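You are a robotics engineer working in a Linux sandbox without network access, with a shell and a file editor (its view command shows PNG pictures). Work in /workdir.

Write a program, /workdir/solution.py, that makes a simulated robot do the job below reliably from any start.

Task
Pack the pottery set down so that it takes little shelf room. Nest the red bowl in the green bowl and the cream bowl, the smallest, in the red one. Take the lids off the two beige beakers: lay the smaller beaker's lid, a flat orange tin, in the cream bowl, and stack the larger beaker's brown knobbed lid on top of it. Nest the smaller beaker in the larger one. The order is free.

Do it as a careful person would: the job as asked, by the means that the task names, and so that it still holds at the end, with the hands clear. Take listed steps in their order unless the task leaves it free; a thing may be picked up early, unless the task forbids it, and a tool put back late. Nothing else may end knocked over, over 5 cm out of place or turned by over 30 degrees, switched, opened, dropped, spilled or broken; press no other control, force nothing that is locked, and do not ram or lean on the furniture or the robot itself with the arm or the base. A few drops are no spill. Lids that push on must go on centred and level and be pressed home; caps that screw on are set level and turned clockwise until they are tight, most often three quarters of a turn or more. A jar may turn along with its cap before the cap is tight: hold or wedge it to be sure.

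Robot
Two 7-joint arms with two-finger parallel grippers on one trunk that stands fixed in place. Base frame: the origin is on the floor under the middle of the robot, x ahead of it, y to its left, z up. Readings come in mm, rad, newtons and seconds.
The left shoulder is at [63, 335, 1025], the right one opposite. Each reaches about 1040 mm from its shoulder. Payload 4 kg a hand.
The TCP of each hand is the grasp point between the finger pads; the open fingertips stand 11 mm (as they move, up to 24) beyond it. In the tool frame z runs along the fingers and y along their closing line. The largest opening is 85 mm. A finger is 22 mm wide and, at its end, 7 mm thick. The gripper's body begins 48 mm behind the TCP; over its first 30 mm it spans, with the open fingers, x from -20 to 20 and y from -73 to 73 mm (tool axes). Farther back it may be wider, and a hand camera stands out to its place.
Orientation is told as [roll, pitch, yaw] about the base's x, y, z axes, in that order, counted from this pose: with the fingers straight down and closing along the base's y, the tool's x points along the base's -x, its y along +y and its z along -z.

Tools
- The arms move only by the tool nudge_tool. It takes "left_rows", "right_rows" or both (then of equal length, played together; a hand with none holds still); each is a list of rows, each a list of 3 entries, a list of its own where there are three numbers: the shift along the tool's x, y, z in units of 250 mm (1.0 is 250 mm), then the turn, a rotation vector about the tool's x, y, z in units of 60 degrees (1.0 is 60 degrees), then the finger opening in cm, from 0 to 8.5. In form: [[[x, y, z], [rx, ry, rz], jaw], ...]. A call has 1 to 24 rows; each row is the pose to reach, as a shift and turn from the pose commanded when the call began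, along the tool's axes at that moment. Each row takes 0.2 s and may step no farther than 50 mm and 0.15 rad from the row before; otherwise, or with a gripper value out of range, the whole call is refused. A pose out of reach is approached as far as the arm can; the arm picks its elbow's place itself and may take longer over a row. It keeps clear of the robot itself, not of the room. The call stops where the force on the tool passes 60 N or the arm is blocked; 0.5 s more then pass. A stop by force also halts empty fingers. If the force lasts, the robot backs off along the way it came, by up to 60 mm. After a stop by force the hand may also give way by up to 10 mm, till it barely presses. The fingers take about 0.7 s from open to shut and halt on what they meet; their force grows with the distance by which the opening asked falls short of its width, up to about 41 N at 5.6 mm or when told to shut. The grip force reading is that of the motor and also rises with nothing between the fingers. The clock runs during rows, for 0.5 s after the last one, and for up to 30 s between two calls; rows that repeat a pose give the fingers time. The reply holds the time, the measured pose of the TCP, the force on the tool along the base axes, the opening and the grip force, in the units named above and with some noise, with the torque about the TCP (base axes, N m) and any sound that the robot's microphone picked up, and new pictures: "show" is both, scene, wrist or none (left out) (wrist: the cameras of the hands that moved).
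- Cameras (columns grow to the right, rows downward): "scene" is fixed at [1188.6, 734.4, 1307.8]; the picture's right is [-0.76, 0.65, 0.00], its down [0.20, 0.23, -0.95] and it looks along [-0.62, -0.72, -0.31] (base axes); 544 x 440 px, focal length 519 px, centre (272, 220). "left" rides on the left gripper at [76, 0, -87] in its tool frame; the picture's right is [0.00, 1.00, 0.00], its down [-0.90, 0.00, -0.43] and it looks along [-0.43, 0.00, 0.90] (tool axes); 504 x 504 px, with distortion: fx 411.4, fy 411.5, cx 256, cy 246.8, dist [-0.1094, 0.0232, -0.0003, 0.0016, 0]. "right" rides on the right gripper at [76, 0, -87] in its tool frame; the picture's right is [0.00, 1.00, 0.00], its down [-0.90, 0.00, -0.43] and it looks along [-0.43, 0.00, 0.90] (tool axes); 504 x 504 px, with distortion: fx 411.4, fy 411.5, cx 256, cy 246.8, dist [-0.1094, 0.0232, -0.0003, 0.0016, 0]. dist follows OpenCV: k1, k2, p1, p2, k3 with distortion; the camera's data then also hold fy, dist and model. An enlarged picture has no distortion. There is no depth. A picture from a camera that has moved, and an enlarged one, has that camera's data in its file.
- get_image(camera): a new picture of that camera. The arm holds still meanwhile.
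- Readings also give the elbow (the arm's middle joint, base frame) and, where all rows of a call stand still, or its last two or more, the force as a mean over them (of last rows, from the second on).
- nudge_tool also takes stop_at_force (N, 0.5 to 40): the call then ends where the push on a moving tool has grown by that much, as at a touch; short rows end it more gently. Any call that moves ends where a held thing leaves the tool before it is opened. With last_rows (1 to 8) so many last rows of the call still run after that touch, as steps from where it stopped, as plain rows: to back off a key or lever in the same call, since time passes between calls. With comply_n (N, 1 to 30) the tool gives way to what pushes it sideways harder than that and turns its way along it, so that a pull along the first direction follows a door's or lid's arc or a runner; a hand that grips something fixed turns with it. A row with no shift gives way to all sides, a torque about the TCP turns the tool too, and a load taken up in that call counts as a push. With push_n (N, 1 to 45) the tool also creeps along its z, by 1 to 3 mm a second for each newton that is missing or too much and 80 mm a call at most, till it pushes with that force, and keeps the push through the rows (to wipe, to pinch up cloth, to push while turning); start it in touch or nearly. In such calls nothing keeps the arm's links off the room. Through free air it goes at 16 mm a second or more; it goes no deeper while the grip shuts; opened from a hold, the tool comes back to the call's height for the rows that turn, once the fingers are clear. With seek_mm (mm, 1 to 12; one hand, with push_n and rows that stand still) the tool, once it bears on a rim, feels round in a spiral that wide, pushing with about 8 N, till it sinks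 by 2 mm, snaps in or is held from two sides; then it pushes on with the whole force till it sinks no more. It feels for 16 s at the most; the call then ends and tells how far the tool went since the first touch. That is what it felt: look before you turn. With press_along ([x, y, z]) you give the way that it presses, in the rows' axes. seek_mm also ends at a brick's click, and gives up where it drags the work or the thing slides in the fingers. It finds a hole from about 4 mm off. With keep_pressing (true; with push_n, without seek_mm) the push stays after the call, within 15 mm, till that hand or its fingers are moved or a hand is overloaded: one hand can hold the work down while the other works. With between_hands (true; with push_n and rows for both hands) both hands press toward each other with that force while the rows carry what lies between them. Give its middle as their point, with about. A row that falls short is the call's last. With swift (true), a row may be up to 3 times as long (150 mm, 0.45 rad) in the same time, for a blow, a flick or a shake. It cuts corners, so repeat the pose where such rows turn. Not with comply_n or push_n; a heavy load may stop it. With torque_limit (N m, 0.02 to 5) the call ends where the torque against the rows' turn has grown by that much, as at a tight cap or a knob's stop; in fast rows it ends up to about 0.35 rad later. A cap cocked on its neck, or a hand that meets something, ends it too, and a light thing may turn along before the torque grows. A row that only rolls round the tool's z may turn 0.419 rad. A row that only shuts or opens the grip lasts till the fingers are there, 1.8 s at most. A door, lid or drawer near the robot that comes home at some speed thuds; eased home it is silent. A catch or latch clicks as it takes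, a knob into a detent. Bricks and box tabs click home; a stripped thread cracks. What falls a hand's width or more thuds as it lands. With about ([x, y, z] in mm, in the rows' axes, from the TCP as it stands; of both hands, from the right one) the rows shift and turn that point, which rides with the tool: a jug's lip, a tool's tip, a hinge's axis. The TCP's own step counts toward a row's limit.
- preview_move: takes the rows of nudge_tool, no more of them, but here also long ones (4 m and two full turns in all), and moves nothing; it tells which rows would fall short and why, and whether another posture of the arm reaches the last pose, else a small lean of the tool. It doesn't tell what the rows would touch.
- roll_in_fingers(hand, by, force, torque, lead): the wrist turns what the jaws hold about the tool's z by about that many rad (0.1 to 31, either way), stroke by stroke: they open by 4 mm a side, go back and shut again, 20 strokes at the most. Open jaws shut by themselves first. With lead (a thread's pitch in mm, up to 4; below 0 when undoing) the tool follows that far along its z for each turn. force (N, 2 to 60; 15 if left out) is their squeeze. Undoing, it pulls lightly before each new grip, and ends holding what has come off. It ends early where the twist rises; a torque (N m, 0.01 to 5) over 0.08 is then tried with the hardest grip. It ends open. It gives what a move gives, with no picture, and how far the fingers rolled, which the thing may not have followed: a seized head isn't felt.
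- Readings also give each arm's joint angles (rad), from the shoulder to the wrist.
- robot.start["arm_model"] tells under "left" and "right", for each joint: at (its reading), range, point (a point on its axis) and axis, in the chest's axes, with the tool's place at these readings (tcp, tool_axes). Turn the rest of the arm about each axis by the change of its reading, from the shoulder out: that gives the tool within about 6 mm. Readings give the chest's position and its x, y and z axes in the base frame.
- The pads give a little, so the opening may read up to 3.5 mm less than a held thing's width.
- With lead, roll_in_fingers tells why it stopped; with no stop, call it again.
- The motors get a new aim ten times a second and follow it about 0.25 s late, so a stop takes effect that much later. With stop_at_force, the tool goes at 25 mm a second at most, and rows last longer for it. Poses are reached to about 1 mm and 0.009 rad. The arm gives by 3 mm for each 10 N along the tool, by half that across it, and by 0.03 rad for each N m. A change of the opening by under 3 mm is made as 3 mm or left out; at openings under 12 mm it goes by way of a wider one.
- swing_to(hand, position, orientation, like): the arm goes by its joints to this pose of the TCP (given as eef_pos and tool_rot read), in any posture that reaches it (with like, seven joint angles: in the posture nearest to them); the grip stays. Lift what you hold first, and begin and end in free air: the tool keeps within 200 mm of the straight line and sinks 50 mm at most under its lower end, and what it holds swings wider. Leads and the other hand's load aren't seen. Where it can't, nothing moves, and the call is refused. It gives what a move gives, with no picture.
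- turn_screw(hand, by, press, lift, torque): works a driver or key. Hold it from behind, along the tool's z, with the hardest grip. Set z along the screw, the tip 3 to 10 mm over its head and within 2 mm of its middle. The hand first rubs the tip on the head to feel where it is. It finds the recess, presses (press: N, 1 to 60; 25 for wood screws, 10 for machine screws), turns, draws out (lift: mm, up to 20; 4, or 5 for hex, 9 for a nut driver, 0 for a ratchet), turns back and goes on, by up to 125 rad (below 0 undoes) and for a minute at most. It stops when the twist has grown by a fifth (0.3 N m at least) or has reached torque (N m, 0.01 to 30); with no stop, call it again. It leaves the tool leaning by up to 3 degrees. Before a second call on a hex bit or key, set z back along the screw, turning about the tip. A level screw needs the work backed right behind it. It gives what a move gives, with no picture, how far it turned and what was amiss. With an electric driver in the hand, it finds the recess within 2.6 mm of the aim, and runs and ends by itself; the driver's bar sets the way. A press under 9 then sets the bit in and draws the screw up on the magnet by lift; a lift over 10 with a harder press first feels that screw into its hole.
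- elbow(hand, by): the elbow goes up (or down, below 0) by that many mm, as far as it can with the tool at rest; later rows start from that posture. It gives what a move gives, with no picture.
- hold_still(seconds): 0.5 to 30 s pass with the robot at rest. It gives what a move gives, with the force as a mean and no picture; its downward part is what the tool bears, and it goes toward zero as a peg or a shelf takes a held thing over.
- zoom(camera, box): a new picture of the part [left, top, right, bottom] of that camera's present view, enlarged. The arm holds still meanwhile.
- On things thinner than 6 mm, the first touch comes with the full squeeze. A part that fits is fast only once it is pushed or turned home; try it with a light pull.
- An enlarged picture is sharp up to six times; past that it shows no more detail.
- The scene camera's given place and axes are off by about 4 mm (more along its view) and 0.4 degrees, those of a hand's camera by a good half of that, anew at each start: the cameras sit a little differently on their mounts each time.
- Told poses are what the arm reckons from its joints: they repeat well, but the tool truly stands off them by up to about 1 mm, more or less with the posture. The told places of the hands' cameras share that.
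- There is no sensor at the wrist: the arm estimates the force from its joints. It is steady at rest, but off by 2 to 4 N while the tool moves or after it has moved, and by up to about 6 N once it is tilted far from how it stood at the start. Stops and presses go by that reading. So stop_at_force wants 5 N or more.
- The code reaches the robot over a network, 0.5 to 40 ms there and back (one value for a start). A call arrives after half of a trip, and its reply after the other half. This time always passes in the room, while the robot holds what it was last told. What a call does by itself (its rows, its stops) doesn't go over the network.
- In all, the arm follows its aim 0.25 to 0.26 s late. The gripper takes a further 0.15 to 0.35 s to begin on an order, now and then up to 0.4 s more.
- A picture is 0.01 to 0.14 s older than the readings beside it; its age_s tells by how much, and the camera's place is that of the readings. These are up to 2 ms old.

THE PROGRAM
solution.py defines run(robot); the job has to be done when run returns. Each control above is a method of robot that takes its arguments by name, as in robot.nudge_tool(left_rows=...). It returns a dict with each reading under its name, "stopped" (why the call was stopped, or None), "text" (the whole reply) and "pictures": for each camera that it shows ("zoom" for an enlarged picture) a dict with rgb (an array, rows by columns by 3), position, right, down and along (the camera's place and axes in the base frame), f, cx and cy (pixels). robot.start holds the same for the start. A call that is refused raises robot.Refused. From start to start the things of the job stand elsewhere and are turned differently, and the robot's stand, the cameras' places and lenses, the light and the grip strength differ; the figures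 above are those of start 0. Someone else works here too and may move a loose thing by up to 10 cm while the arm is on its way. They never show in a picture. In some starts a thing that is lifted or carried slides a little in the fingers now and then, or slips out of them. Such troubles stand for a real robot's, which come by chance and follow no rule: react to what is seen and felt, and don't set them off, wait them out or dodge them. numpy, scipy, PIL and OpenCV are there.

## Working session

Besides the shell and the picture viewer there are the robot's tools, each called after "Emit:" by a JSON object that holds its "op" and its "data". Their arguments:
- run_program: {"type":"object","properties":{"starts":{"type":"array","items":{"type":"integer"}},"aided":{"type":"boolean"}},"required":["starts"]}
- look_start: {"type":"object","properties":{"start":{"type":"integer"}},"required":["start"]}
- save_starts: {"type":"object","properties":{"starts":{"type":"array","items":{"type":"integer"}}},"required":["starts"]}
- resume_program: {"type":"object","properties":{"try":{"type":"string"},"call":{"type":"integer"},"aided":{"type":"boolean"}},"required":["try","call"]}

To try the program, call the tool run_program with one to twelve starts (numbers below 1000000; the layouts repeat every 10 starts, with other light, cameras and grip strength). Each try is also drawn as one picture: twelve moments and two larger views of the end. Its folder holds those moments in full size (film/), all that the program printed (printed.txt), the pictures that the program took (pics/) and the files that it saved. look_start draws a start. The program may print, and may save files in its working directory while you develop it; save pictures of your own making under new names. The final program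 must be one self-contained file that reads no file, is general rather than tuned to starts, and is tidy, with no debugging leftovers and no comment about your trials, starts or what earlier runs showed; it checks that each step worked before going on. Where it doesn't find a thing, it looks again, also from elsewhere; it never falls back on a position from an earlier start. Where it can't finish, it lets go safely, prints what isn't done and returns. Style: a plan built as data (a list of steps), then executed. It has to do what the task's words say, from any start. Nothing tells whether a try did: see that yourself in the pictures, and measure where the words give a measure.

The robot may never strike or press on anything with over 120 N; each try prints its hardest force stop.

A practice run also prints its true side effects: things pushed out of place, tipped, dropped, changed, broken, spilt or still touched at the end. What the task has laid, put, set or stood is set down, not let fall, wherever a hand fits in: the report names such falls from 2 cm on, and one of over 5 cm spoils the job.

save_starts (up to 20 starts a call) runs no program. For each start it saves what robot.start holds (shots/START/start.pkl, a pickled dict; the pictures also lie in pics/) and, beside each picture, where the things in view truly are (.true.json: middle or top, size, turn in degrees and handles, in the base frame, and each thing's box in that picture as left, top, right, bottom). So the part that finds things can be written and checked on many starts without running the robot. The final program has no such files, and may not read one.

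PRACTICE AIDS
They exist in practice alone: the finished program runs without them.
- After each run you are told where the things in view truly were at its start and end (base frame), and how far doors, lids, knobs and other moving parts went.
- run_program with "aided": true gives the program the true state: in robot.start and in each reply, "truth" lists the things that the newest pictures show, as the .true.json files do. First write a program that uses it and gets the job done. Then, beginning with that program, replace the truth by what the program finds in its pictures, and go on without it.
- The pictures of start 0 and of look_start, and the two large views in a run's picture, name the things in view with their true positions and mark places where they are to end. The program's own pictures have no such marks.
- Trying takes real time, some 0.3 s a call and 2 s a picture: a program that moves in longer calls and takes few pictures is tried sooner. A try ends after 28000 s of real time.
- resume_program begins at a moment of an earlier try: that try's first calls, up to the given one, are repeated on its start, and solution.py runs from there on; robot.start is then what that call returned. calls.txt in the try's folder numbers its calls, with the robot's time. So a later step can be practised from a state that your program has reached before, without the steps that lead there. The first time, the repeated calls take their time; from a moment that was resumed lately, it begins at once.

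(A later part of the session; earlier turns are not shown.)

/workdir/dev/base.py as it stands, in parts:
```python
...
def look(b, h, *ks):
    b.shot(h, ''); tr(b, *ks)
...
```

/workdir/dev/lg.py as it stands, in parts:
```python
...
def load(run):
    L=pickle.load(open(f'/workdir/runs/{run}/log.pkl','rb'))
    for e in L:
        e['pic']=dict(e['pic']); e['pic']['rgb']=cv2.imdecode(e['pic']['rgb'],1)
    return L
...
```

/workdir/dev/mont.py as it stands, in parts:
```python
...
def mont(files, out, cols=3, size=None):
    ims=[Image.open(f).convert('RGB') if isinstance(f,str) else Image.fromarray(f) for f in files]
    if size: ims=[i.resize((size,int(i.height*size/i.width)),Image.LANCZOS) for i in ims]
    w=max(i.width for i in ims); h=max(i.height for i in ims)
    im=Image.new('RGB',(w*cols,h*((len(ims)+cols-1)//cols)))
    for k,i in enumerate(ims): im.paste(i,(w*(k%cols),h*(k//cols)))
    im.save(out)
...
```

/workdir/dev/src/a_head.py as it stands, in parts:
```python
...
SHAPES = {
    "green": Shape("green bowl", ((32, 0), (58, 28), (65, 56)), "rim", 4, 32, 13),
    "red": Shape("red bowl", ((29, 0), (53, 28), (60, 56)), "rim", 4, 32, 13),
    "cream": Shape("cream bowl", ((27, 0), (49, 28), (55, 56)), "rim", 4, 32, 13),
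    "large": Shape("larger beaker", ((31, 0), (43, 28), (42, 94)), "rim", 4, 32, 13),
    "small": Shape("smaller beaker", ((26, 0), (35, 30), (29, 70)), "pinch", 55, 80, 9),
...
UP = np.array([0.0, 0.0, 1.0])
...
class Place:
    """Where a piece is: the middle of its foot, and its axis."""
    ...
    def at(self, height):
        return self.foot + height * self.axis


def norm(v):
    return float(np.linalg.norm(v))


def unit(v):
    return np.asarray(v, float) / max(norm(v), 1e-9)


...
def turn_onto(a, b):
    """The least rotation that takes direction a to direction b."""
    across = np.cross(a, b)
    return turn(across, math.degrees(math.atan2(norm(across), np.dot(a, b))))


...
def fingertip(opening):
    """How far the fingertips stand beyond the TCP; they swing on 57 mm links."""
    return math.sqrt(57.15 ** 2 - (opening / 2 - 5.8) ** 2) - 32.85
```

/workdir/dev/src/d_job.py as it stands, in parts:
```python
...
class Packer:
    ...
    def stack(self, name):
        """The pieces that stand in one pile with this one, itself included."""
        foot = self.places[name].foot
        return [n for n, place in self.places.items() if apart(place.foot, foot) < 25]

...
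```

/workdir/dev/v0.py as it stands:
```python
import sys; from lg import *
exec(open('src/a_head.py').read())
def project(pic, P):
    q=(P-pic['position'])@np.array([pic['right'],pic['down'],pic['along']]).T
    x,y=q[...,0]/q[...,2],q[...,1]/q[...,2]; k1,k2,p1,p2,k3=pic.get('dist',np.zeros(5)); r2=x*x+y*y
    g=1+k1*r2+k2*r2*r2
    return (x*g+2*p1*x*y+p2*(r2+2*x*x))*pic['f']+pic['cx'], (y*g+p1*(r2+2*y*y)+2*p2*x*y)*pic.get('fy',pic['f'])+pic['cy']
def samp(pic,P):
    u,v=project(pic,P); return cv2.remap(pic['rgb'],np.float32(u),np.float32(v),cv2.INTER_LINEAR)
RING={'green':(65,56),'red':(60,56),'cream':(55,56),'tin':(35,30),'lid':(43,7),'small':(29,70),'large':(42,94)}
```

View /tmp/m.png

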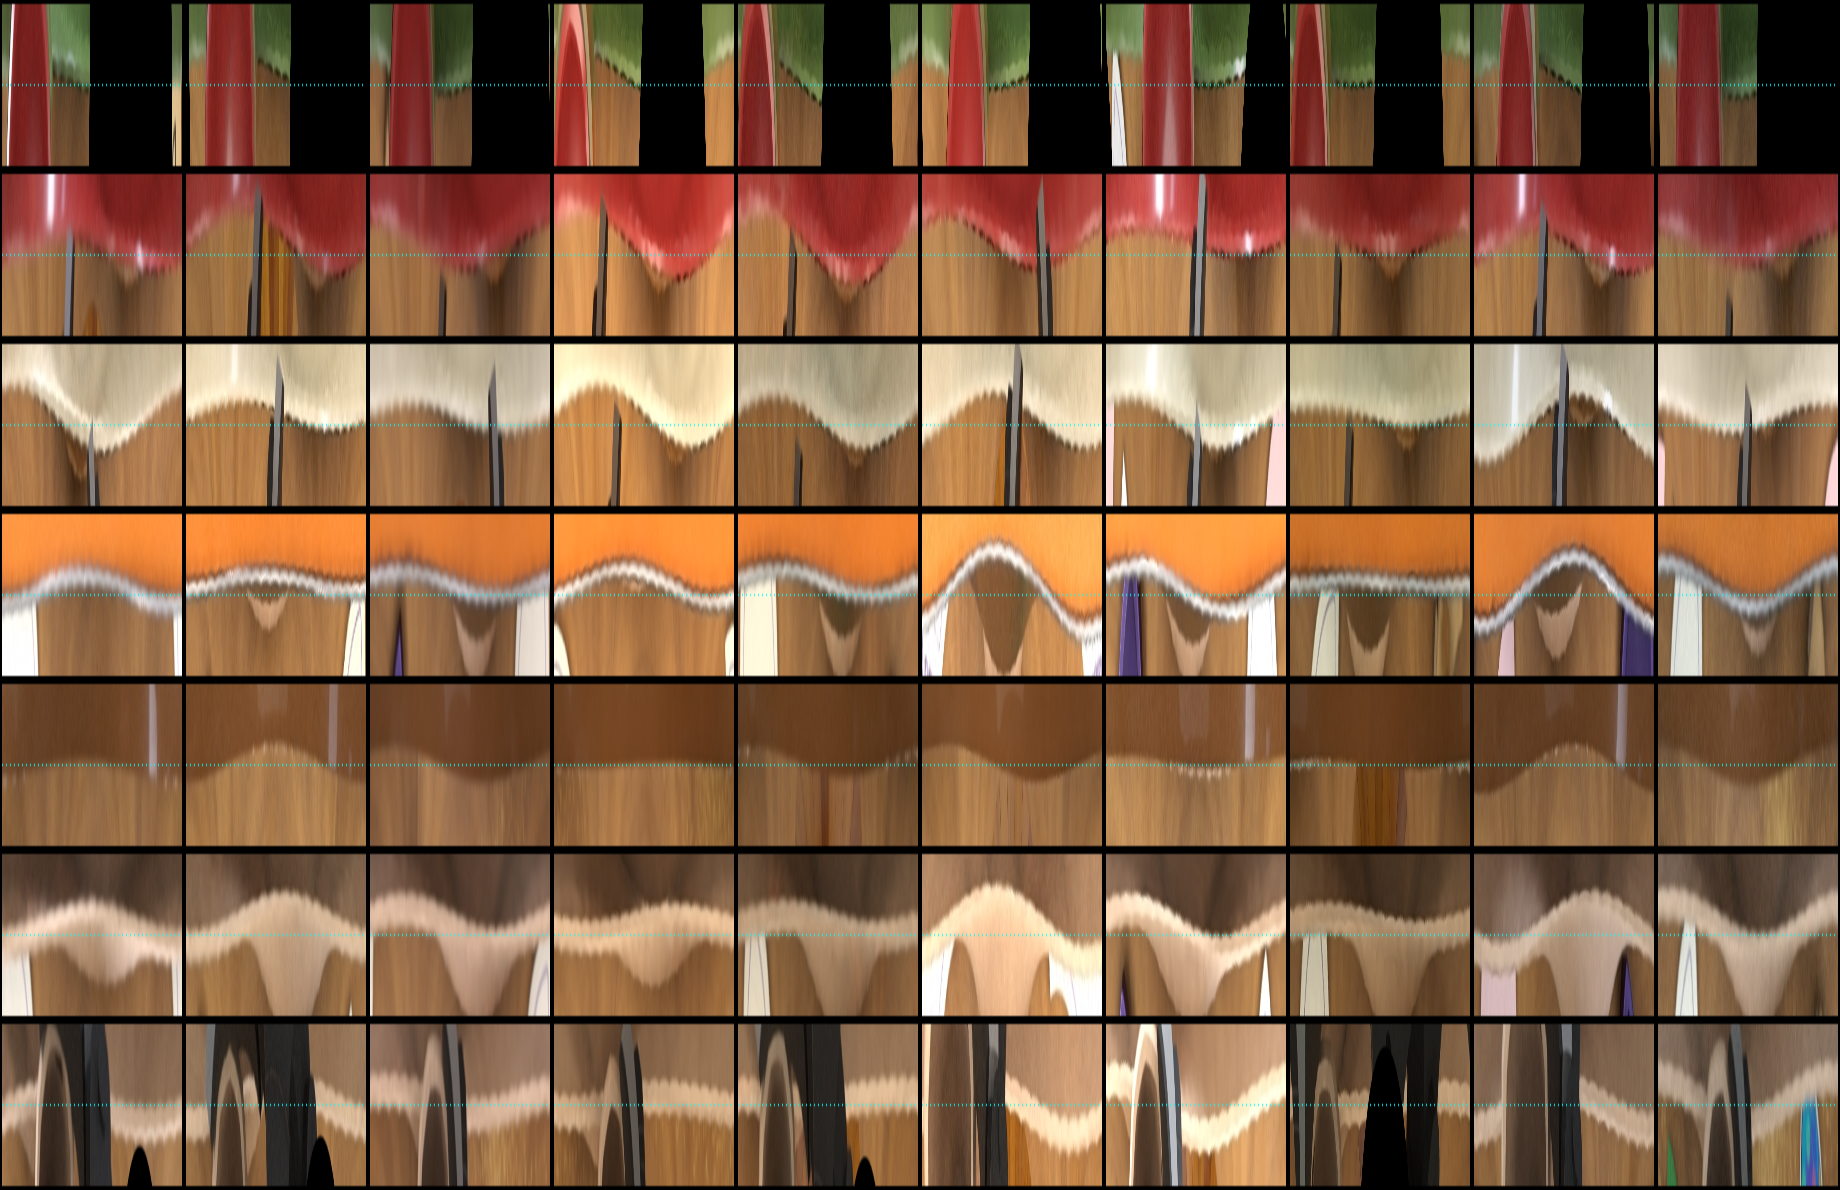

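```bash
cd /workdir/dev; python3 - <<'E'
exec(open('v0.py').read())
np.set_printoptions(precision=2,suppress=True,linewidth=200)
def uvl(c):
    l=np.log(np.float32(c)+12); return np.stack([l[...,0]-l[...,1],l[...,1]-l[...,2],l[...,1]],-1)
stat={}
for r in RUNS:
    L=load(r); tab={}
    for e in L[:4]:
        P=np.stack(np.meshgrid(np.arange(660,860,5.),e['pic']['position'][1]+np.arange(-250,250,5.),[850.]),-1)[:,:,0]
        tab.setdefault(e['hand'],[]).append(np.median(uvl(samp(e['pic'],P)).reshape(-1,3),0))
    print(r,{k:np.array(v).ravel() for k,v in tab.items()})
    for e in L:
        name=e['name']
        if e['kind']=='survey' or name not in e['now']: continue
        t=e['now'][name]; R,h=RING[name]
        if t['tilt']>4: continue
        c=np.array(t['centre'])+UP*(h-SHAPES[name].height/2)
        a=np.linspace(0,2*np.pi,90,endpoint=False); d=np.arange(-14,-7,1.)
        P=c+(R+d)[:,None,None]*np.stack([np.cos(a),np.sin(a),0*a],-1)[None]
        s=samp(e['pic'],P).reshape(-1,3); s=s[s.max(1)>70]
        if len(s)<100: continue
        m=np.median(uvl(s),0); stat.setdefault(name,[]).append(np.r_[m,m-np.mean(tab[e['hand']],0)])
for k,v in stat.items():
    v=np.array(v); print(k,len(v),'\n min',v.min(0),'\n med',np.median(v,0),'\n max',v.max(0))
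E
```

```text
011_start0 {'left': array([0.32, 0.42, 4.94, 0.33, 0.41, 4.75], dtype=float32), 'right': array([0.28, 0.39, 5.11, 0.3 , 0.39, 4.79], dtype=float32)}
012_start1 {'left': array([0.32, 0.45, 5.06, 0.33, 0.46, 4.89], dtype=float32), 'right': array([0.29, 0.43, 4.96, 0.29, 0.44, 4.86], dtype=float32)}
012_start2 {'left': array([0.27, 0.4 , 4.91, 0.29, 0.39, 4.81], dtype=float32), 'right': array([0.31, 0.41, 4.83, 0.31, 0.4 , 4.74], dtype=float32)}
012_start3 {'left': array([0.34, 0.48, 5.17, 0.35, 0.48, 5.08], dtype=float32), 'right': array([0.34, 0.49, 4.93, 0.33, 0.5 , 4.84], dtype=float32)}
012_start4 {'left': array([0.33, 0.44, 4.97, 0.34, 0.44, 4.88], dtype=float32), 'right': array([0.3 , 0.47, 4.87, 0.31, 0.47, 4.81], dtype=float32)}
011_start5 {'left': array([0.32, 0.44, 5.08, 0.33, 0.44, 4.98], dtype=float32), 'right': array([0.31, 0.44, 5.06, 0.31, 0.46, 4.92], dtype=float32)}
012_start6 {'left': array([0.29, 0.43, 5.15, 0.31, 0.43, 4.99], dtype=float32), 'right': array([0.27, 0.42, 5.11, 0.28, 0.43, 5.  ], dtype=float32)}
012_start7 {'left': array([0.29, 0.48, 4.91, 0.3 , 0.48, 4.73], dtype=float32), 'right': array([0.32, 0.5 , 4.8 , 0.32, 0.5 , 4.75], dtype=float32)}
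012_start8 {'left': array([0.28, 0.38, 4.91, 0.3 , 0.38, 4.89], dtype=float32), 'right': array([0.28, 0.41, 4.8 , 0.29, 0.4 , 4.8 ], dtype=float32)}
012_start9 {'left': array([0.3 , 0.38, 4.94, 0.31, 0.38, 4.92], dtype=float32), 'right': array([0.25, 0.39, 4.8 , 0.25, 0.38, 4.8 ], dtype=float32)}
red 120 
 min [ 0.76  0.02  3.71  0.43 -0.37 -1.23] 
 med [ 0.96  0.07  4.04  0.66 -0.35 -0.87] 
 max [ 1.07  0.17  4.44  0.79 -0.28 -0.63]
green 16 
 min [-0.18  0.07  4.09 -0.46 -0.31 -0.7 ] 
 med [-0.13  0.46  4.59 -0.43  0.04 -0.37] 
 max [ 0.8   0.56  4.73  0.54  0.08 -0.19]
cream 79 
 min [ 0.01  0.11  5.03 -0.26 -0.31  0.17] 
 med [ 0.07  0.17  5.21 -0.24 -0.26  0.32] 
 max [ 0.11  0.23  5.48 -0.23 -0.24  0.46]
tin 72 
 min [ 0.35  0.65  4.47  0.02  0.2  -0.43] 
 med [ 0.55  0.74  4.84  0.26  0.32 -0.1 ] 
 max [0.63 0.86 5.24 0.29 0.38 0.21]
lid 70 
 min [ 0.32  0.33  4.11  0.07 -0.05 -0.77] 
 med [ 0.4   0.45  4.3   0.11  0.03 -0.55] 
 max [ 0.46  0.56  4.61  0.13  0.06 -0.41]
small 56 
 min [ 0.17  0.14  4.18 -0.08 -0.24 -0.82] 
 med [ 0.26  0.25  4.28 -0.05 -0.2  -0.56] 
 max [ 0.3   0.31  4.8  -0.03 -0.17 -0.23]
large 10 
 min [ 0.18  0.17  4.44 -0.07 -0.22 -0.33] 
 med [ 0.24  0.25  4.69 -0.06 -0.2  -0.11] 
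 max [ 0.27  0.3   5.01 -0.05 -0.17 -0.02]
```

```bash
cd /workdir/dev; cat > src/b_vision.py <<'E'
# ----------------------------------------------------------------------------------------------
# Seeing: every piece is found by the circles of its rim
# ----------------------------------------------------------------------------------------------

@dataclass(frozen=True)
class Look:
    """How a piece shows in a picture."""
    hue: tuple              # log(red / green) and log(green / blue) inside the rim
    edges: tuple            # (radius, height, tint): outward over this circle, log(RGB) . tint falls


LOOKS = {
    "green": Look((-0.13, 0.46), ((64.5, 56, (-2, 2, 0)),)),
    "red": Look((0.96, 0.07), ((59.5, 56, (1, -2, 1)),)),
    "cream": Look((0.07, 0.17), ((54.5, 56, (0, 0, 1)),)),
    "large": Look((0.25, 0.25), ((38.5, 94, (0, -1.5, 0)), (42.5, 94, (0, 0, 1)))),
    "small": Look((0.25, 0.25), ((26, 70, (0, -1.5, 0)), (30, 70, (0, 0, 1)))),
    "tin": Look((0.55, 0.74), ((32.2, 30, (1, 0, -1)),)),
    "lid": Look((0.40, 0.45), ((43, 7, (1, -2, 0)),)),
}
CLEAR_EDGE = 0.3            # a fall of the tint that leaves no doubt


@dataclass
class Sighting:
    place: Place
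    seen: float             # share of the rim that nothing hides
    match: float            # share of that which shows as an edge where it should

    @property
    def merit(self):
        return self.match * math.sqrt(self.seen)


def spokes(axis, count):
    """Unit vectors all round an axis."""
    angles = np.linspace(0, 2 * math.pi, count, endpoint=False)
    return np.c_[np.cos(angles), np.sin(angles), np.zeros(count)] @ turn_onto(UP, axis).T


class View:
    """One picture, with its camera and with what is known to hide things in it."""

    def __init__(self, picture, shift=0.0):
        self.origin = np.asarray(picture["position"], float) + shift
        self.axes = np.array([picture[k] for k in ("right", "down", "along")], float)
        self.focal = np.array([picture["f"], picture.get("fy", picture["f"])])
        self.centre = np.array([picture["cx"], picture["cy"]])
        self.lens = np.asarray(picture.get("dist", np.zeros(5)), float)
        self.colours = np.log(cv2.GaussianBlur(np.float32(picture["rgb"]), (0, 0), 0.8) + 12)
        self.free = np.ones(self.colours.shape[:2], np.float32)

    def pixels(self, points):
        local = np.float32(points - self.origin) @ np.float32(self.axes.T)
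        depth = np.maximum(local[..., 2], 1)
        x, y = np.clip(local[..., 0] / depth, -1.2, 1.2), np.clip(local[..., 1] / depth, -1.2, 1.2)
        k1, k2, p1, p2 = self.lens[:4].tolist()
        r2 = x * x + y * y
        gain = 1 + r2 * (k1 + k2 * r2)
        x, y = (x * gain + 2 * p1 * x * y + p2 * (r2 + 2 * x * x),
                y * gain + 2 * p2 * x * y + p1 * (r2 + 2 * y * y))
        return np.float32(np.stack([x, y], -1) * self.focal + self.centre)

    def hide(self, points):
        """Disregard the part of the picture that the convex body round these points covers."""
        cv2.fillConvexPoly(self.free, cv2.convexHull(np.int32(self.pixels(points))), 0)

    def read(self, points):
        """(log colours, whether in plain view) at a table of points."""
        pixels = self.pixels(points)
        return (cv2.remap(self.colours, pixels, None, cv2.INTER_LINEAR),
                cv2.remap(self.free, pixels, None, cv2.INTER_LINEAR) > 0.99)

    def grain(self, point):
        """The size of a pixel there."""
        return norm(point - self.origin) / self.focal[0]


def rough_scores(view, name, feet, turns, slack):
    """How well the rim shows for each of many guesses, good to about slack mm."""
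    rays = np.swapaxes(turns @ spokes(UP, 32).T, -1, -2)
    total = 0.0
    for radius, height, tint in LOOKS[name].edges:
        centres = (feet + height * turns[..., 2])[:, None]
        (inner, free_in), (outer, free_out) = (view.read(centres + (radius + by) * rays)
                                               for by in (-slack, slack))
        fall = np.clip((inner - outer) @ np.float32(tint) / CLEAR_EDGE, -0.5, 1)
        total = total + np.where(free_in & free_out, fall, 0.25).mean(axis=1)
    return total / len(LOOKS[name].edges)


def edge_points(view, edge, place, reach):
    """(points, strengths, share in view) of the best edge on each spoke, within reach of the circle."""
    radius, height, tint = edge
    centre, rays = place.at(height), spokes(place.axis, 80)
    step = view.grain(centre) / 2
    count = math.ceil(reach / step) + 3
    offsets = np.arange(-count, count + 1) * step
    colours, free = view.read(centre + (radius + offsets)[:, None, None] * rays)
    profile = colours @ np.float32(tint)
    fall = np.where(free[:-6] & free[6:], profile[:-6] - profile[6:], 0)
    nearness = 1 - 0.5 * (offsets[3:-3, None] / offsets[-4]) ** 2
    best, each = np.argmax(fall * nearness, axis=0), np.arange(len(rays))
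    peak = np.clip(fall - 0.7 * fall[best, each], 0, None) * (np.abs(np.arange(len(fall))[:, None] - best) < 4)
    found = (offsets[3:-3] @ peak) / (peak.sum(axis=0) + 1e-9)
    seen = free[count - 3:count + 4].all(axis=0)
    strength = np.clip(fall[best, each] / CLEAR_EDGE, 0, 1)
    return (centre + (radius + found)[:, None] * rays)[seen], strength[seen], seen.mean()


def misses(origin, points, edge, place):
    """How far outside the circle the lines of sight through the points pass."""
    centre, sights = place.at(edge[1]), points - origin
    hits = origin + sights * ((centre - origin) @ place.axis / (sights @ place.axis))[:, None]
    return np.linalg.norm(hits - centre, axis=1) - edge[0]


def fit_rim(views, name, start, prior):
    """Sighting of the piece, from a start within a few mm; prior(place) gives further residuals."""
    edges = LOOKS[name].edges
    height, place = edges[0][1], start

    def moved(change):
        axis = unit(place.axis + change[3:] @ spokes(place.axis, 4)[:2] / 50)
        return Place(place.at(height) + change[:3] - height * axis, axis)

    def residuals(change):
        trial = moved(change)
        parts = [weight * misses(view.origin, points, edge, trial) for view, edge, points, weight in found]
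        return np.concatenate([*parts, prior(trial)])

    for reach in (5, 3, 2, 1.5, 1.5):
        found, seen, hits = [], [], []
        for view, edge in itertools.product(views, edges):
            slack = 0.5 + view.grain(place.foot)
            points, strength, share = edge_points(view, edge, place, reach * slack)
            miss = misses(view.origin, points, edge, place) / slack
            found.append((view, edge, points, strength ** 2 / np.hypot(1, 3 * miss / reach) ** 2 / slack))
            seen.append(share)
            hits += list((strength > 0.4) & (np.abs(miss) < 1))
        place = moved(least_squares(residuals, np.zeros(5), method="trf", max_nfev=4).x)
    return Sighting(place, max(seen), float(np.mean(hits or 0)))


def hue_fits(view, name, place):
    """Whether what lies inside the rim is more like this piece than like any other."""
    radius, height, _ = LOOKS[name].edges[0]
    colours, free = view.read(place.at(height) + (radius - np.arange(2, 9))[:, None, None] * spokes(place.axis, 40))
    if not free.any():
        return False
    hue = np.median(-np.diff(colours[free]), axis=0)
    gaps = {other: norm(hue - look.hue) for other, look in LOOKS.items()}
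    return gaps[name] < min(0.35, min(gaps.values()) + 0.03)


E
cat > v1.py <<'E'
import sys,time; from lg import *
exec(open('src/a_head.py').read()); exec(open('src/b_vision.py').read())
np.set_printoptions(precision=2,suppress=True,linewidth=200)
def tplace(k,t): return Place(np.array(t['centre'])-SHAPES[k].height/2*UP)
def finger_pts(pose,w,side):
    tcp,axes=pose; tip=fingertip(w); h=w/2
    P=[(x,side*y,z) for x,y,z in [(s*12,y,tip+1) for s in (1,-1) for y in (h-1,h+9)]+[(s*12,h-1,tip-60) for s in (1,-1)]+[(s*14,h+22,tip-30) for s in (1,-1)]+[(s*20,h/2+55,-55) for s in (1,-1)]]
    return tcp+np.array(P)@axes.T
def mkview(e,shift=0.):
    v=View(e['pic'],shift)
    for s in (1,-1): v.hide(finger_pts(e['pose'],e['width'],s))
    return v
def draw(e,v,name,place,col=(0,255,255),im=None):
    im=e['pic']['rgb'].copy() if im is None else im
    for r,h,_ in LOOKS[name].edges:
        for p in v.pixels(place.at(h)+r*spokes(place.axis,60)): cv2.circle(im,tuple(np.int32(p*8)),6,col,-1,cv2.LINE_AA,3)
    return im
E
python3 - <<'E'
exec(open('v1.py').read())
L=load(RUNS[0]); ims=[]
for i in (0,4,6,46,52,55,65,41):
    e=L[i]; v=mkview(e); im=e['pic']['rgb'].copy(); im[v.free==0,2]+=90; ims.append(im)
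mont(ims,'/tmp/m.png',4,400)
E
```

```text
(no output)
```

View /tmp/m.png

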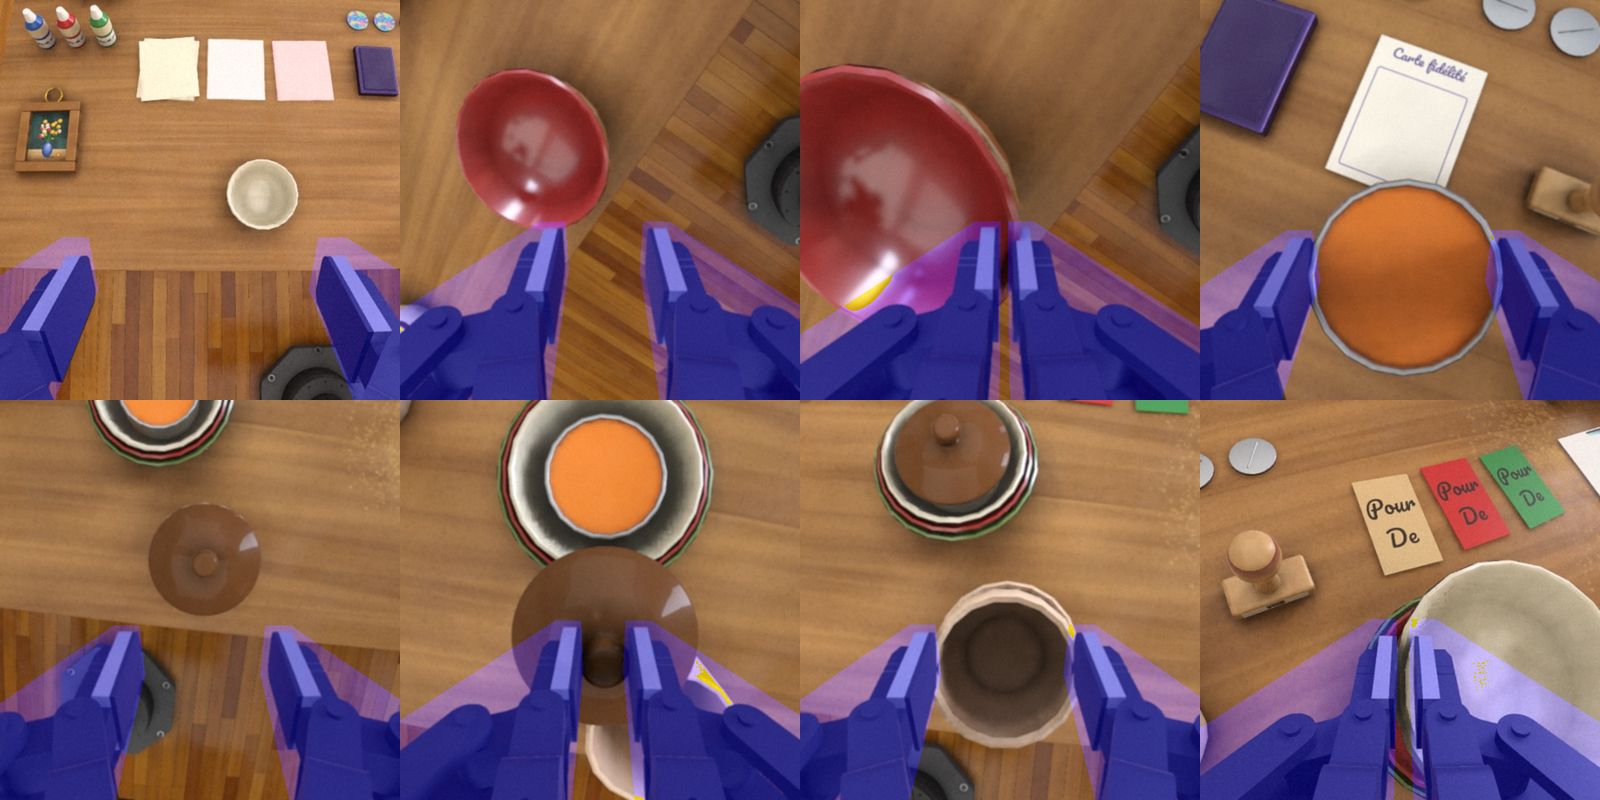

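```bash
cd /workdir/dev; cat > v2.py <<'E'
exec(open('v1.py').read())
def body(name,place):
    return np.vstack([place.at(z)+(r+3)*spokes(place.axis,16) for r,z in SHAPES[name].outline])
def upright(place): return place.axis[:2]*500
obs=[]
for r in RUNS:
    L=load(r)
    for i,e in enumerate(L):
        if e['kind']=='held': continue
        v=mkview(e)
        if e['holding'] and e['holding'] in e['now']:
            v.hide(body(e['holding'],Place(np.array(e['now'][e['holding']]['centre'])-SHAPES[e['holding']].height/2*(e['pose'][1]@e['held'][1]),e['pose'][1]@e['held'][1])))
        names=[e['name']] if e['kind']=='at' else [k for k in ('red','green','cream','tin','lid') if k in e['now']]
        if e['kind']=='survey' and i>3: continue
        for n in names:
            if n not in e['now'] or e['now'][n]['tilt']>0: continue
            tp=tplace(n,e['now'][n])
            g=np.stack(np.meshgrid(*[np.arange(-8,9,2.)]*2,[0.]),-1).reshape(-1,3)+tp.foot
            sc=rough_scores(v,n,g,np.eye(3),2)
            s=fit_rim([v],n,Place(g[sc.argmax()]),lambda p: np.r_[upright(p),(p.foot[2]-tp.foot[2])/10])
            if s.seen<0.45 or s.match<0.6: 
                if s.seen>=0.45: print('poor',r,i,n,round(s.seen,2),round(s.match,2))
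                continue
            for k,edge in enumerate(LOOKS[n].edges):
                pts,st,_=edge_points(v,edge,s.place,1.5*(0.5+v.grain(tp.foot)))
                ok=st>0.6
                obs.append(dict(run=r,i=i,hand=e['hand'],name=n,k=k,pts=pts[ok],origin=v.origin,axes=e['pose'][1],true=tp.foot,fit=s.place.foot,kind=e['kind'],dist=norm(tp.at(edge[1])-v.origin),match=s.match))
pickle.dump(obs,open('obs.pkl','wb')); print(len(obs))
E
time python3 v2.py
cat > v3.py <<'E'
exec(open('v1.py').read())
obs=pickle.load(open('obs.pkl','rb'))
cams=sorted({(o['run'],o['hand']) for o in obs}); eds=sorted({(o['name'],o['k']) for o in obs})
def res(x,sep=False):
    out=[]
    for o in obs:
        c=x[6*cams.index((o['run'],o['hand'])):][:6]; j=6*len(cams)+2*eds.index((o['name'],o['k'])); r,h,t=LOOKS[o['name']].edges[o['k']]
        org=o['origin']+o['axes']@c[:3]; R=Rotation.from_rotvec(o['axes']@np.radians(c[3:])).as_matrix()
        m=misses(org,org+(o['pts'][::2]-o['origin'])@R.T,(r+x[j],h+x[j+1]),Place(o['true']))
        out.append(m/(0.6+o['dist']/400)/2)
    if sep: return out
    return np.concatenate(out+[(x[:6*len(cams)].reshape(-1,6)/[3,3,3,.4,.4,.4]).ravel(),x[6*len(cams):]/3])
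from scipy.sparse import lil_matrix
x0=np.zeros(6*len(cams)+2*len(eds)); S=lil_matrix((len(res(x0)),len(x0))); a=0
for o,m in zip(obs,res(x0,True)):
    c=6*cams.index((o['run'],o['hand'])); j=6*len(cams)+2*eds.index((o['name'],o['k']))
    S[a:a+len(m),c:c+6]=1; S[a:a+len(m),j:j+2]=1; a+=len(m)
for k in range(len(x0)): S[a+k,k]=1
x=least_squares(res,x0,jac_sparsity=S,loss='soft_l1').x
for k,c in enumerate(cams): print(c,x[6*k:6*k+6],sum((o['run'],o['hand'])==c and o['kind']=='at' for o in obs))
for k,e in enumerate(eds): print(e,np.array(LOOKS[e[0]].edges[e[1]][:2])+x[6*len(cams)+2*k:][:2])
pickle.dump({c:x[6*k:6*k+6] for k,c in enumerate(cams)},open('cal.pkl','wb'))
rs=res(x,True)
for kind in ('at','survey'): print(kind,np.percentile([np.std(m)*2*(0.6+o['dist']/400) for m,o in zip(rs,obs) if o['kind']==kind and len(m)],[50,90,99]))
E
time python3 v3.py
```

```text
poor 011_start0 59 lid 1.0 0.44
poor 012_start1 43 lid 1.0 0.54
poor 011_start5 41 lid 1.0 0.55
poor 011_start5 42 small 1.0 0.55
poor 012_start6 35 lid 1.0 0.44
poor 012_start7 42 lid 1.0 0.54
poor 012_start8 43 lid 1.0 0.5
poor 012_start9 41 lid 1.0 0.56
285
('011_start0', 'left') [ 2.33 -0.15  1.7   0.23  0.03 -0.07] 4
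('011_start0', 'right') [-2.47 -1.24  3.39 -0.17 -0.03 -0.05] 17
('011_start5', 'left') [-2.2   0.05 -0.01  0.28 -0.26 -0.03] 11
('011_start5', 'right') [ 1.82  0.78 -0.94  0.42  0.06 -0.03] 6
('012_start1', 'left') [ 0.78 -0.89 -2.01 -0.16 -0.17 -0.09] 7
('012_start1', 'right') [-2.49  0.32 -1.63  0.27  0.14 -0.23] 11
('012_start2', 'left') [-0.11  0.03  0.36 -0.04  0.07 -0.09] 0
('012_start2', 'right') [ 1.01 -0.86  0.01  0.02  0.18  0.22] 19
('012_start3', 'left') [-3.3   0.59 -0.47  0.3   0.26 -0.13] 7
('012_start3', 'right') [-1.43  0.43 -0.41 -0.13  0.23  0.22] 9
('012_start4', 'left') [-3.18 -0.1   1.7   0.51  0.06 -0.24] 8
('012_start4', 'right') [ 2.73 -1.8  -1.06 -0.11 -0.24 -0.14] 10
('012_start6', 'left') [-0.31 -2.59  3.34  0.11  0.03 -0.4 ] 13
('012_start6', 'right') [ 0.53 -0.05 -1.6   0.08  0.17 -0.2 ] 6
('012_start7', 'left') [ 0.38 -0.56 -1.6   0.02  0.09 -0.38] 10
('012_start7', 'right') [ 1.12 -0.76 -1.01  0.11 -0.06 -0.31] 6
('012_start8', 'left') [-3.63  2.43  2.23  0.08 -0.15  0.02] 7
('012_start8', 'right') [-2.08  0.73  1.27  0.03 -0.31  0.07] 13
('012_start9', 'left') [ 1.99  1.72  0.8   0.13 -0.18 -0.01] 4
('012_start9', 'right') [ 1.82 -0.7   0.43  0.03  0.13 -0.31] 15
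('cream', 0) [54.93 54.17]
('green', 0) [64.81 53.27]
('large', 0) [39.79 93.49]
('large', 1) [44.31 93.21]
('lid', 0) [43.16  7.39]
('red', 0) [59.64 53.94]
('small', 0) [25.93 70.56]
('small', 1) [30.   71.35]
('tin', 0) [32.11 31.01]
at [0.36 0.88 1.9 ]
survey [0.56 1.08 1.64]
real	0m9.416s
user	0m9.190s
sys	0m0.170s

real	0m1.457s
user	0m2.378s
sys	0m0.054s
```

```bash
cd /workdir/dev; cat > v4.py <<'E'
exec(open('v1.py').read())
CAL=pickle.load(open('cal.pkl','rb'))
def calview(run,e):
    c=CAL[run,e['hand']]; v=View(e['pic'],e['pose'][1]@c[:3]); R=Rotation.from_rotvec(e['pose'][1]@np.radians(c[3:])).as_matrix(); v.axes=v.axes@R.T
    return v
E
python3 - <<'E'
exec(open('v4.py').read())
ims=[]
for r,i in ((RUNS[0],3),(RUNS[6],1),(RUNS[8],3),(RUNS[3],1)):
    L=load(r); e=L[i]; v=calview(r,e); tcp,axes=e['pose']; K=4
    print(e['width'], axes.T@(e['pic']['position']-tcp))
    im=cv2.resize(np.uint8(255*(e['pic']['rgb']/255)**0.7),None,fx=K,fy=K,interpolation=cv2.INTER_CUBIC)
    tip=fingertip(85)
    for s in (1,-1):
        C=np.array([(x,s*y,z) for x in (-11,11) for y in (42.5,49.5) for z in (tip,tip-37.5)])
        p=v.pixels(tcp+C@axes.T)
        for a,b in itertools.combinations(range(8),2):
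            if (C[a]!=C[b]).sum()==1: cv2.line(im,tuple(np.int32((p[a]+.5)*K-.5)),tuple(np.int32((p[b]+.5)*K-.5)),(0,255,255),1)
    ims+=[im[290*K:500*K,0:150*K],im[290*K:500*K,354*K:504*K]]
mont(ims,'/tmp/m.png',4,470)
E
```

```text
85.2 [ 75.81  -0.09 -86.21]
85.1 [ 75.04   0.01 -86.62]
85.1 [ 75.16  -0.51 -86.45]
85.2 [ 75.62  -0.12 -86.5 ]
```

View /tmp/m.png

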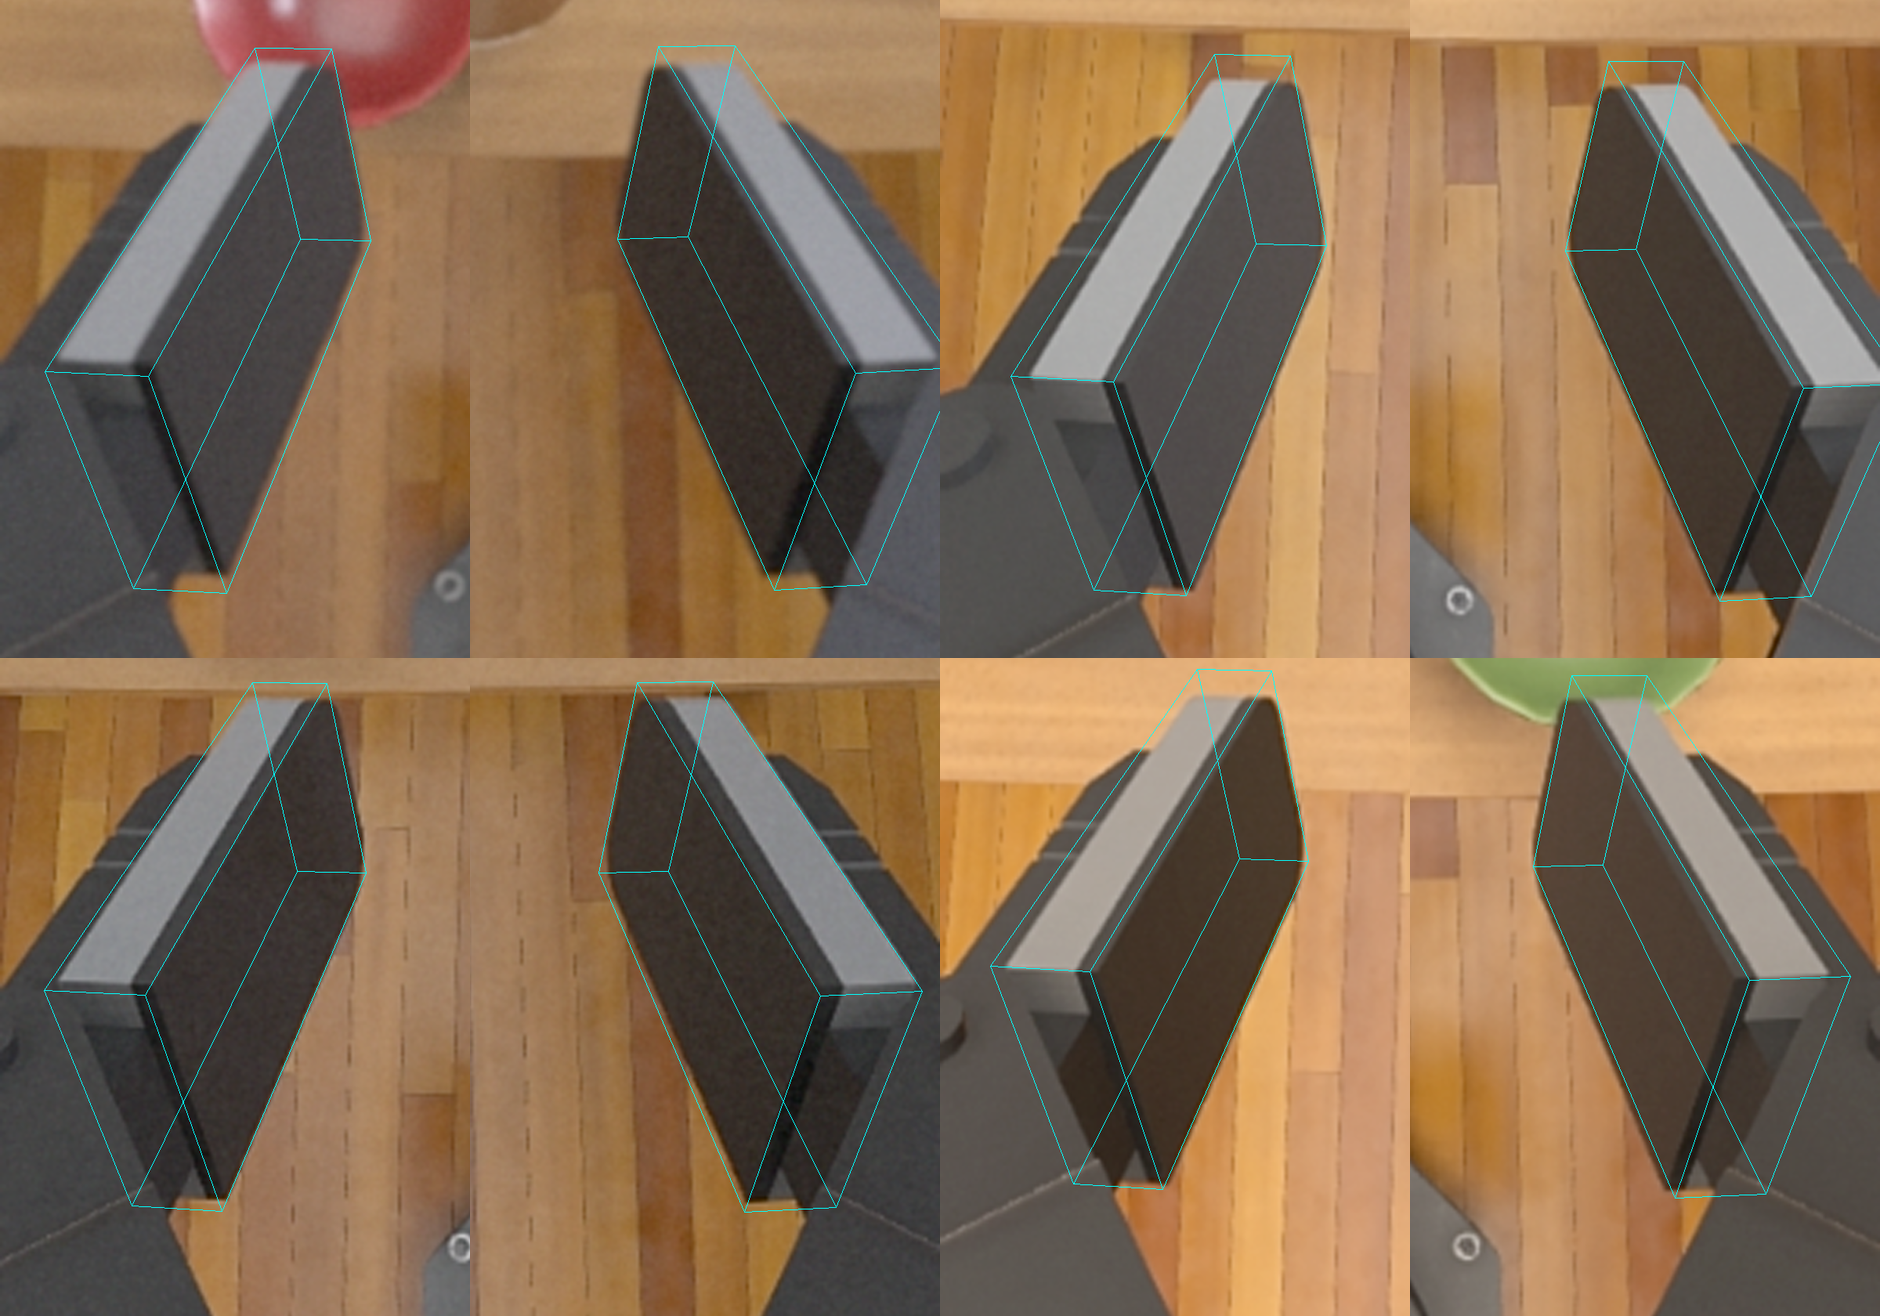

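```bash
cd /workdir/dev; cat >> src/b_vision.py <<'E'
# Edges of a fully open finger in the tool frame: two ends, and the way to the brighter side.
FINGER_EDGES = (((11, 43.7, -24), (11, 43.7, 4), (0, 1, 0)),
                ((11, 44.7, -26.3), (11, 47.5, -26.3), (0, 0, 1.5)),
                ((-11, 42.6, -22), (-11, 42.6, 6), (0, -1, 0)),
                ((-8, 42.6, 11), (6, 42.6, 11), (0, -1, 0)))


def lattice(*axes):
    return np.stack(np.meshgrid(*axes, indexing="ij"), -1).reshape(-1, len(axes)).astype(float)


def camera_offset(view, pose):
    """How far the camera sits off its told place (tool axes), judged by the open fingers."""
    tcp, axes = pose
    mirrors = ([1, 1, 1], [1, -1, 1])
    points = np.vstack([np.linspace(a, b, 10) * m for a, b, _ in FINGER_EDGES for m in mirrors])
    across = np.vstack([np.tile(way, (10, 1)) * m for _, _, way in FINGER_EDGES for m in mirrors])
    offset = np.zeros(3)
    for step, width, enough in ((1.0, 0.8, 0.4), (0.2, 0.35, 1.5)):
        trials = offset + step * lattice(*[np.arange(-7, 8)] * 3)
        bright, dark = (view.read(tcp + (points + by * across - trials[:, None]) @ axes.T)[0][..., 1]
                        for by in (width, -width))
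        offset = trials[np.minimum(bright - dark, enough).mean(axis=1).argmax()]
    return offset


E
python3 - <<'E'
exec(open('v4.py').read())
D=[]
for r in RUNS:
    L=load(r)
    for h,ii in (('left',(0,1)),('right',(2,3))):
        c=CAL[r,h]; cam=L[ii[0]]['pose'][1].T@(L[ii[0]]['pic']['position']-L[ii[0]]['pose'][0])
        eff=c[:3]+np.cross(np.radians(c[3:]),np.array([0,0,10])-cam)
        t=time.time(); o=[camera_offset(View(L[i]['pic']),L[i]['pose']) for i in ii]
        print(r,h,eff,o[0]-eff,o[1]-eff,round(time.time()-t,2)); D+=[o[0]-eff]
print(np.mean(D,0),np.std(D,0))
E
```

```text
011_start0 left [ 2.39 -0.45  1.75] [ 0.01 -0.15  0.05] [ 0.01 -0.15  0.45] 0.18
011_start0 right [-2.53 -0.89  3.35] [-0.07  0.29 -0.15] [-0.07  0.29 -0.55] 0.17
012_start1 left [ 0.49 -0.5  -2.24] [-0.69  0.1   0.04] [-0.29  0.3   0.44] 0.13
012_start1 right [-2.26  0.17 -1.44] [ 0.26  0.03 -1.16] [ 0.26 -0.37 -0.96] 0.13
012_start2 left [0.01 0.22 0.46] [-0.41  1.38  0.14] [-0.41  1.18  0.34] 0.15
012_start2 right [ 1.31 -1.18  0.24] [ 0.49 -0.42 -1.24] [ 0.49 -0.22 -1.04] 0.15
012_start3 left [-2.86  0.26 -0.13] [ 0.66  0.34 -0.47] [ 0.66  0.34 -0.67] 0.12
012_start3 right [-1.04  0.35 -0.11] [-0.56 -0.35 -0.29] [-0.36  0.05 -0.49] 0.14
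012_start4 left [-3.07 -0.65  1.79] [ 2.27 -0.95 -1.19] [ 2.27 -1.35 -1.39] 0.13
012_start4 right [ 2.33 -1.44 -1.37] [-0.33 -0.16 -0.63] [-0.33  0.04 -0.63] 0.14
011_start5 left [-2.63 -0.37 -0.35] [ 1.23 -0.83 -0.85] [ 1.03 -0.63 -0.45] 0.15
011_start5 right [ 1.91  0.1  -0.87] [-0.11 -0.7  -0.93] [ 0.09 -0.7  -0.73] 0.15
012_start6 left [-0.26 -2.26  3.38] [ 0.26  0.06 -0.18] [ 0.66  0.06 -0.58] 0.14
012_start6 right [ 0.82  0.07 -1.37] [-0.02 -0.07 -0.83] [ 0.18  0.33 -1.23] 0.14
012_start7 left [ 0.54 -0.09 -1.48] [ 0.26  0.29 -0.32] [ 0.06  0.09 -0.32] 0.15
012_start7 right [ 1.01 -0.53 -1.09] [-0.61  0.93 -0.31] [-0.61  1.13 -0.71] 0.12
012_start8 left [-3.89  2.27  2.03] [ 1.09  0.73 -0.43] [ 1.09  0.33 -0.43] 0.14
012_start8 right [-2.61  0.6   0.86] [-0.39 -0.2   0.34] [-0.39 -0.2  -0.06] 0.16
012_start9 left [1.69 1.5  0.57] [-0.49 -1.1   0.23] [-0.69 -0.9   0.43] 0.13
012_start9 right [ 2.03 -0.34  0.6 ] [-0.03  0.14  0.2 ] [-0.03  0.14 -0.  ] 0.14
[ 0.14 -0.03 -0.4 ] [0.71 0.6  0.49]
```

```bash
cd /workdir/dev; python3 - <<'E'
exec(open('v4.py').read())
ims=[]
def crop(r,e,name,half=62):
    v=calview(r,e); t=e['truth'][name]; c=np.array(t['centre'])+UP*(RINGH[name]-SHAPES[name].height/2)
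    g=lattice(np.linspace(half,-half,300),np.linspace(half,-half,300),[0]).reshape(300,300,3)+c
    return cv2.remap(e['pic']['rgb'],v.pixels(g),None,cv2.INTER_CUBIC)
RINGH={'lid':7,'small':70}
A=[];B=[];C=[]
for r in RUNS:
    L=load(r)
    A.append(crop(r,[e for e in L if e['kind']=='at' and e['name']=='lid'][-1],'lid'))
    B.append(crop(r,[e for e in L if e['kind']=='held' and e['name']=='lid'][-1],'lid'))
    C.append(crop(r,[e for e in L if e['kind']=='at' and e['name']=='small'][-1],'small',50))
mont(A+B+C,'/tmp/m.png',5,300)
E
```

```text
(no output)
```

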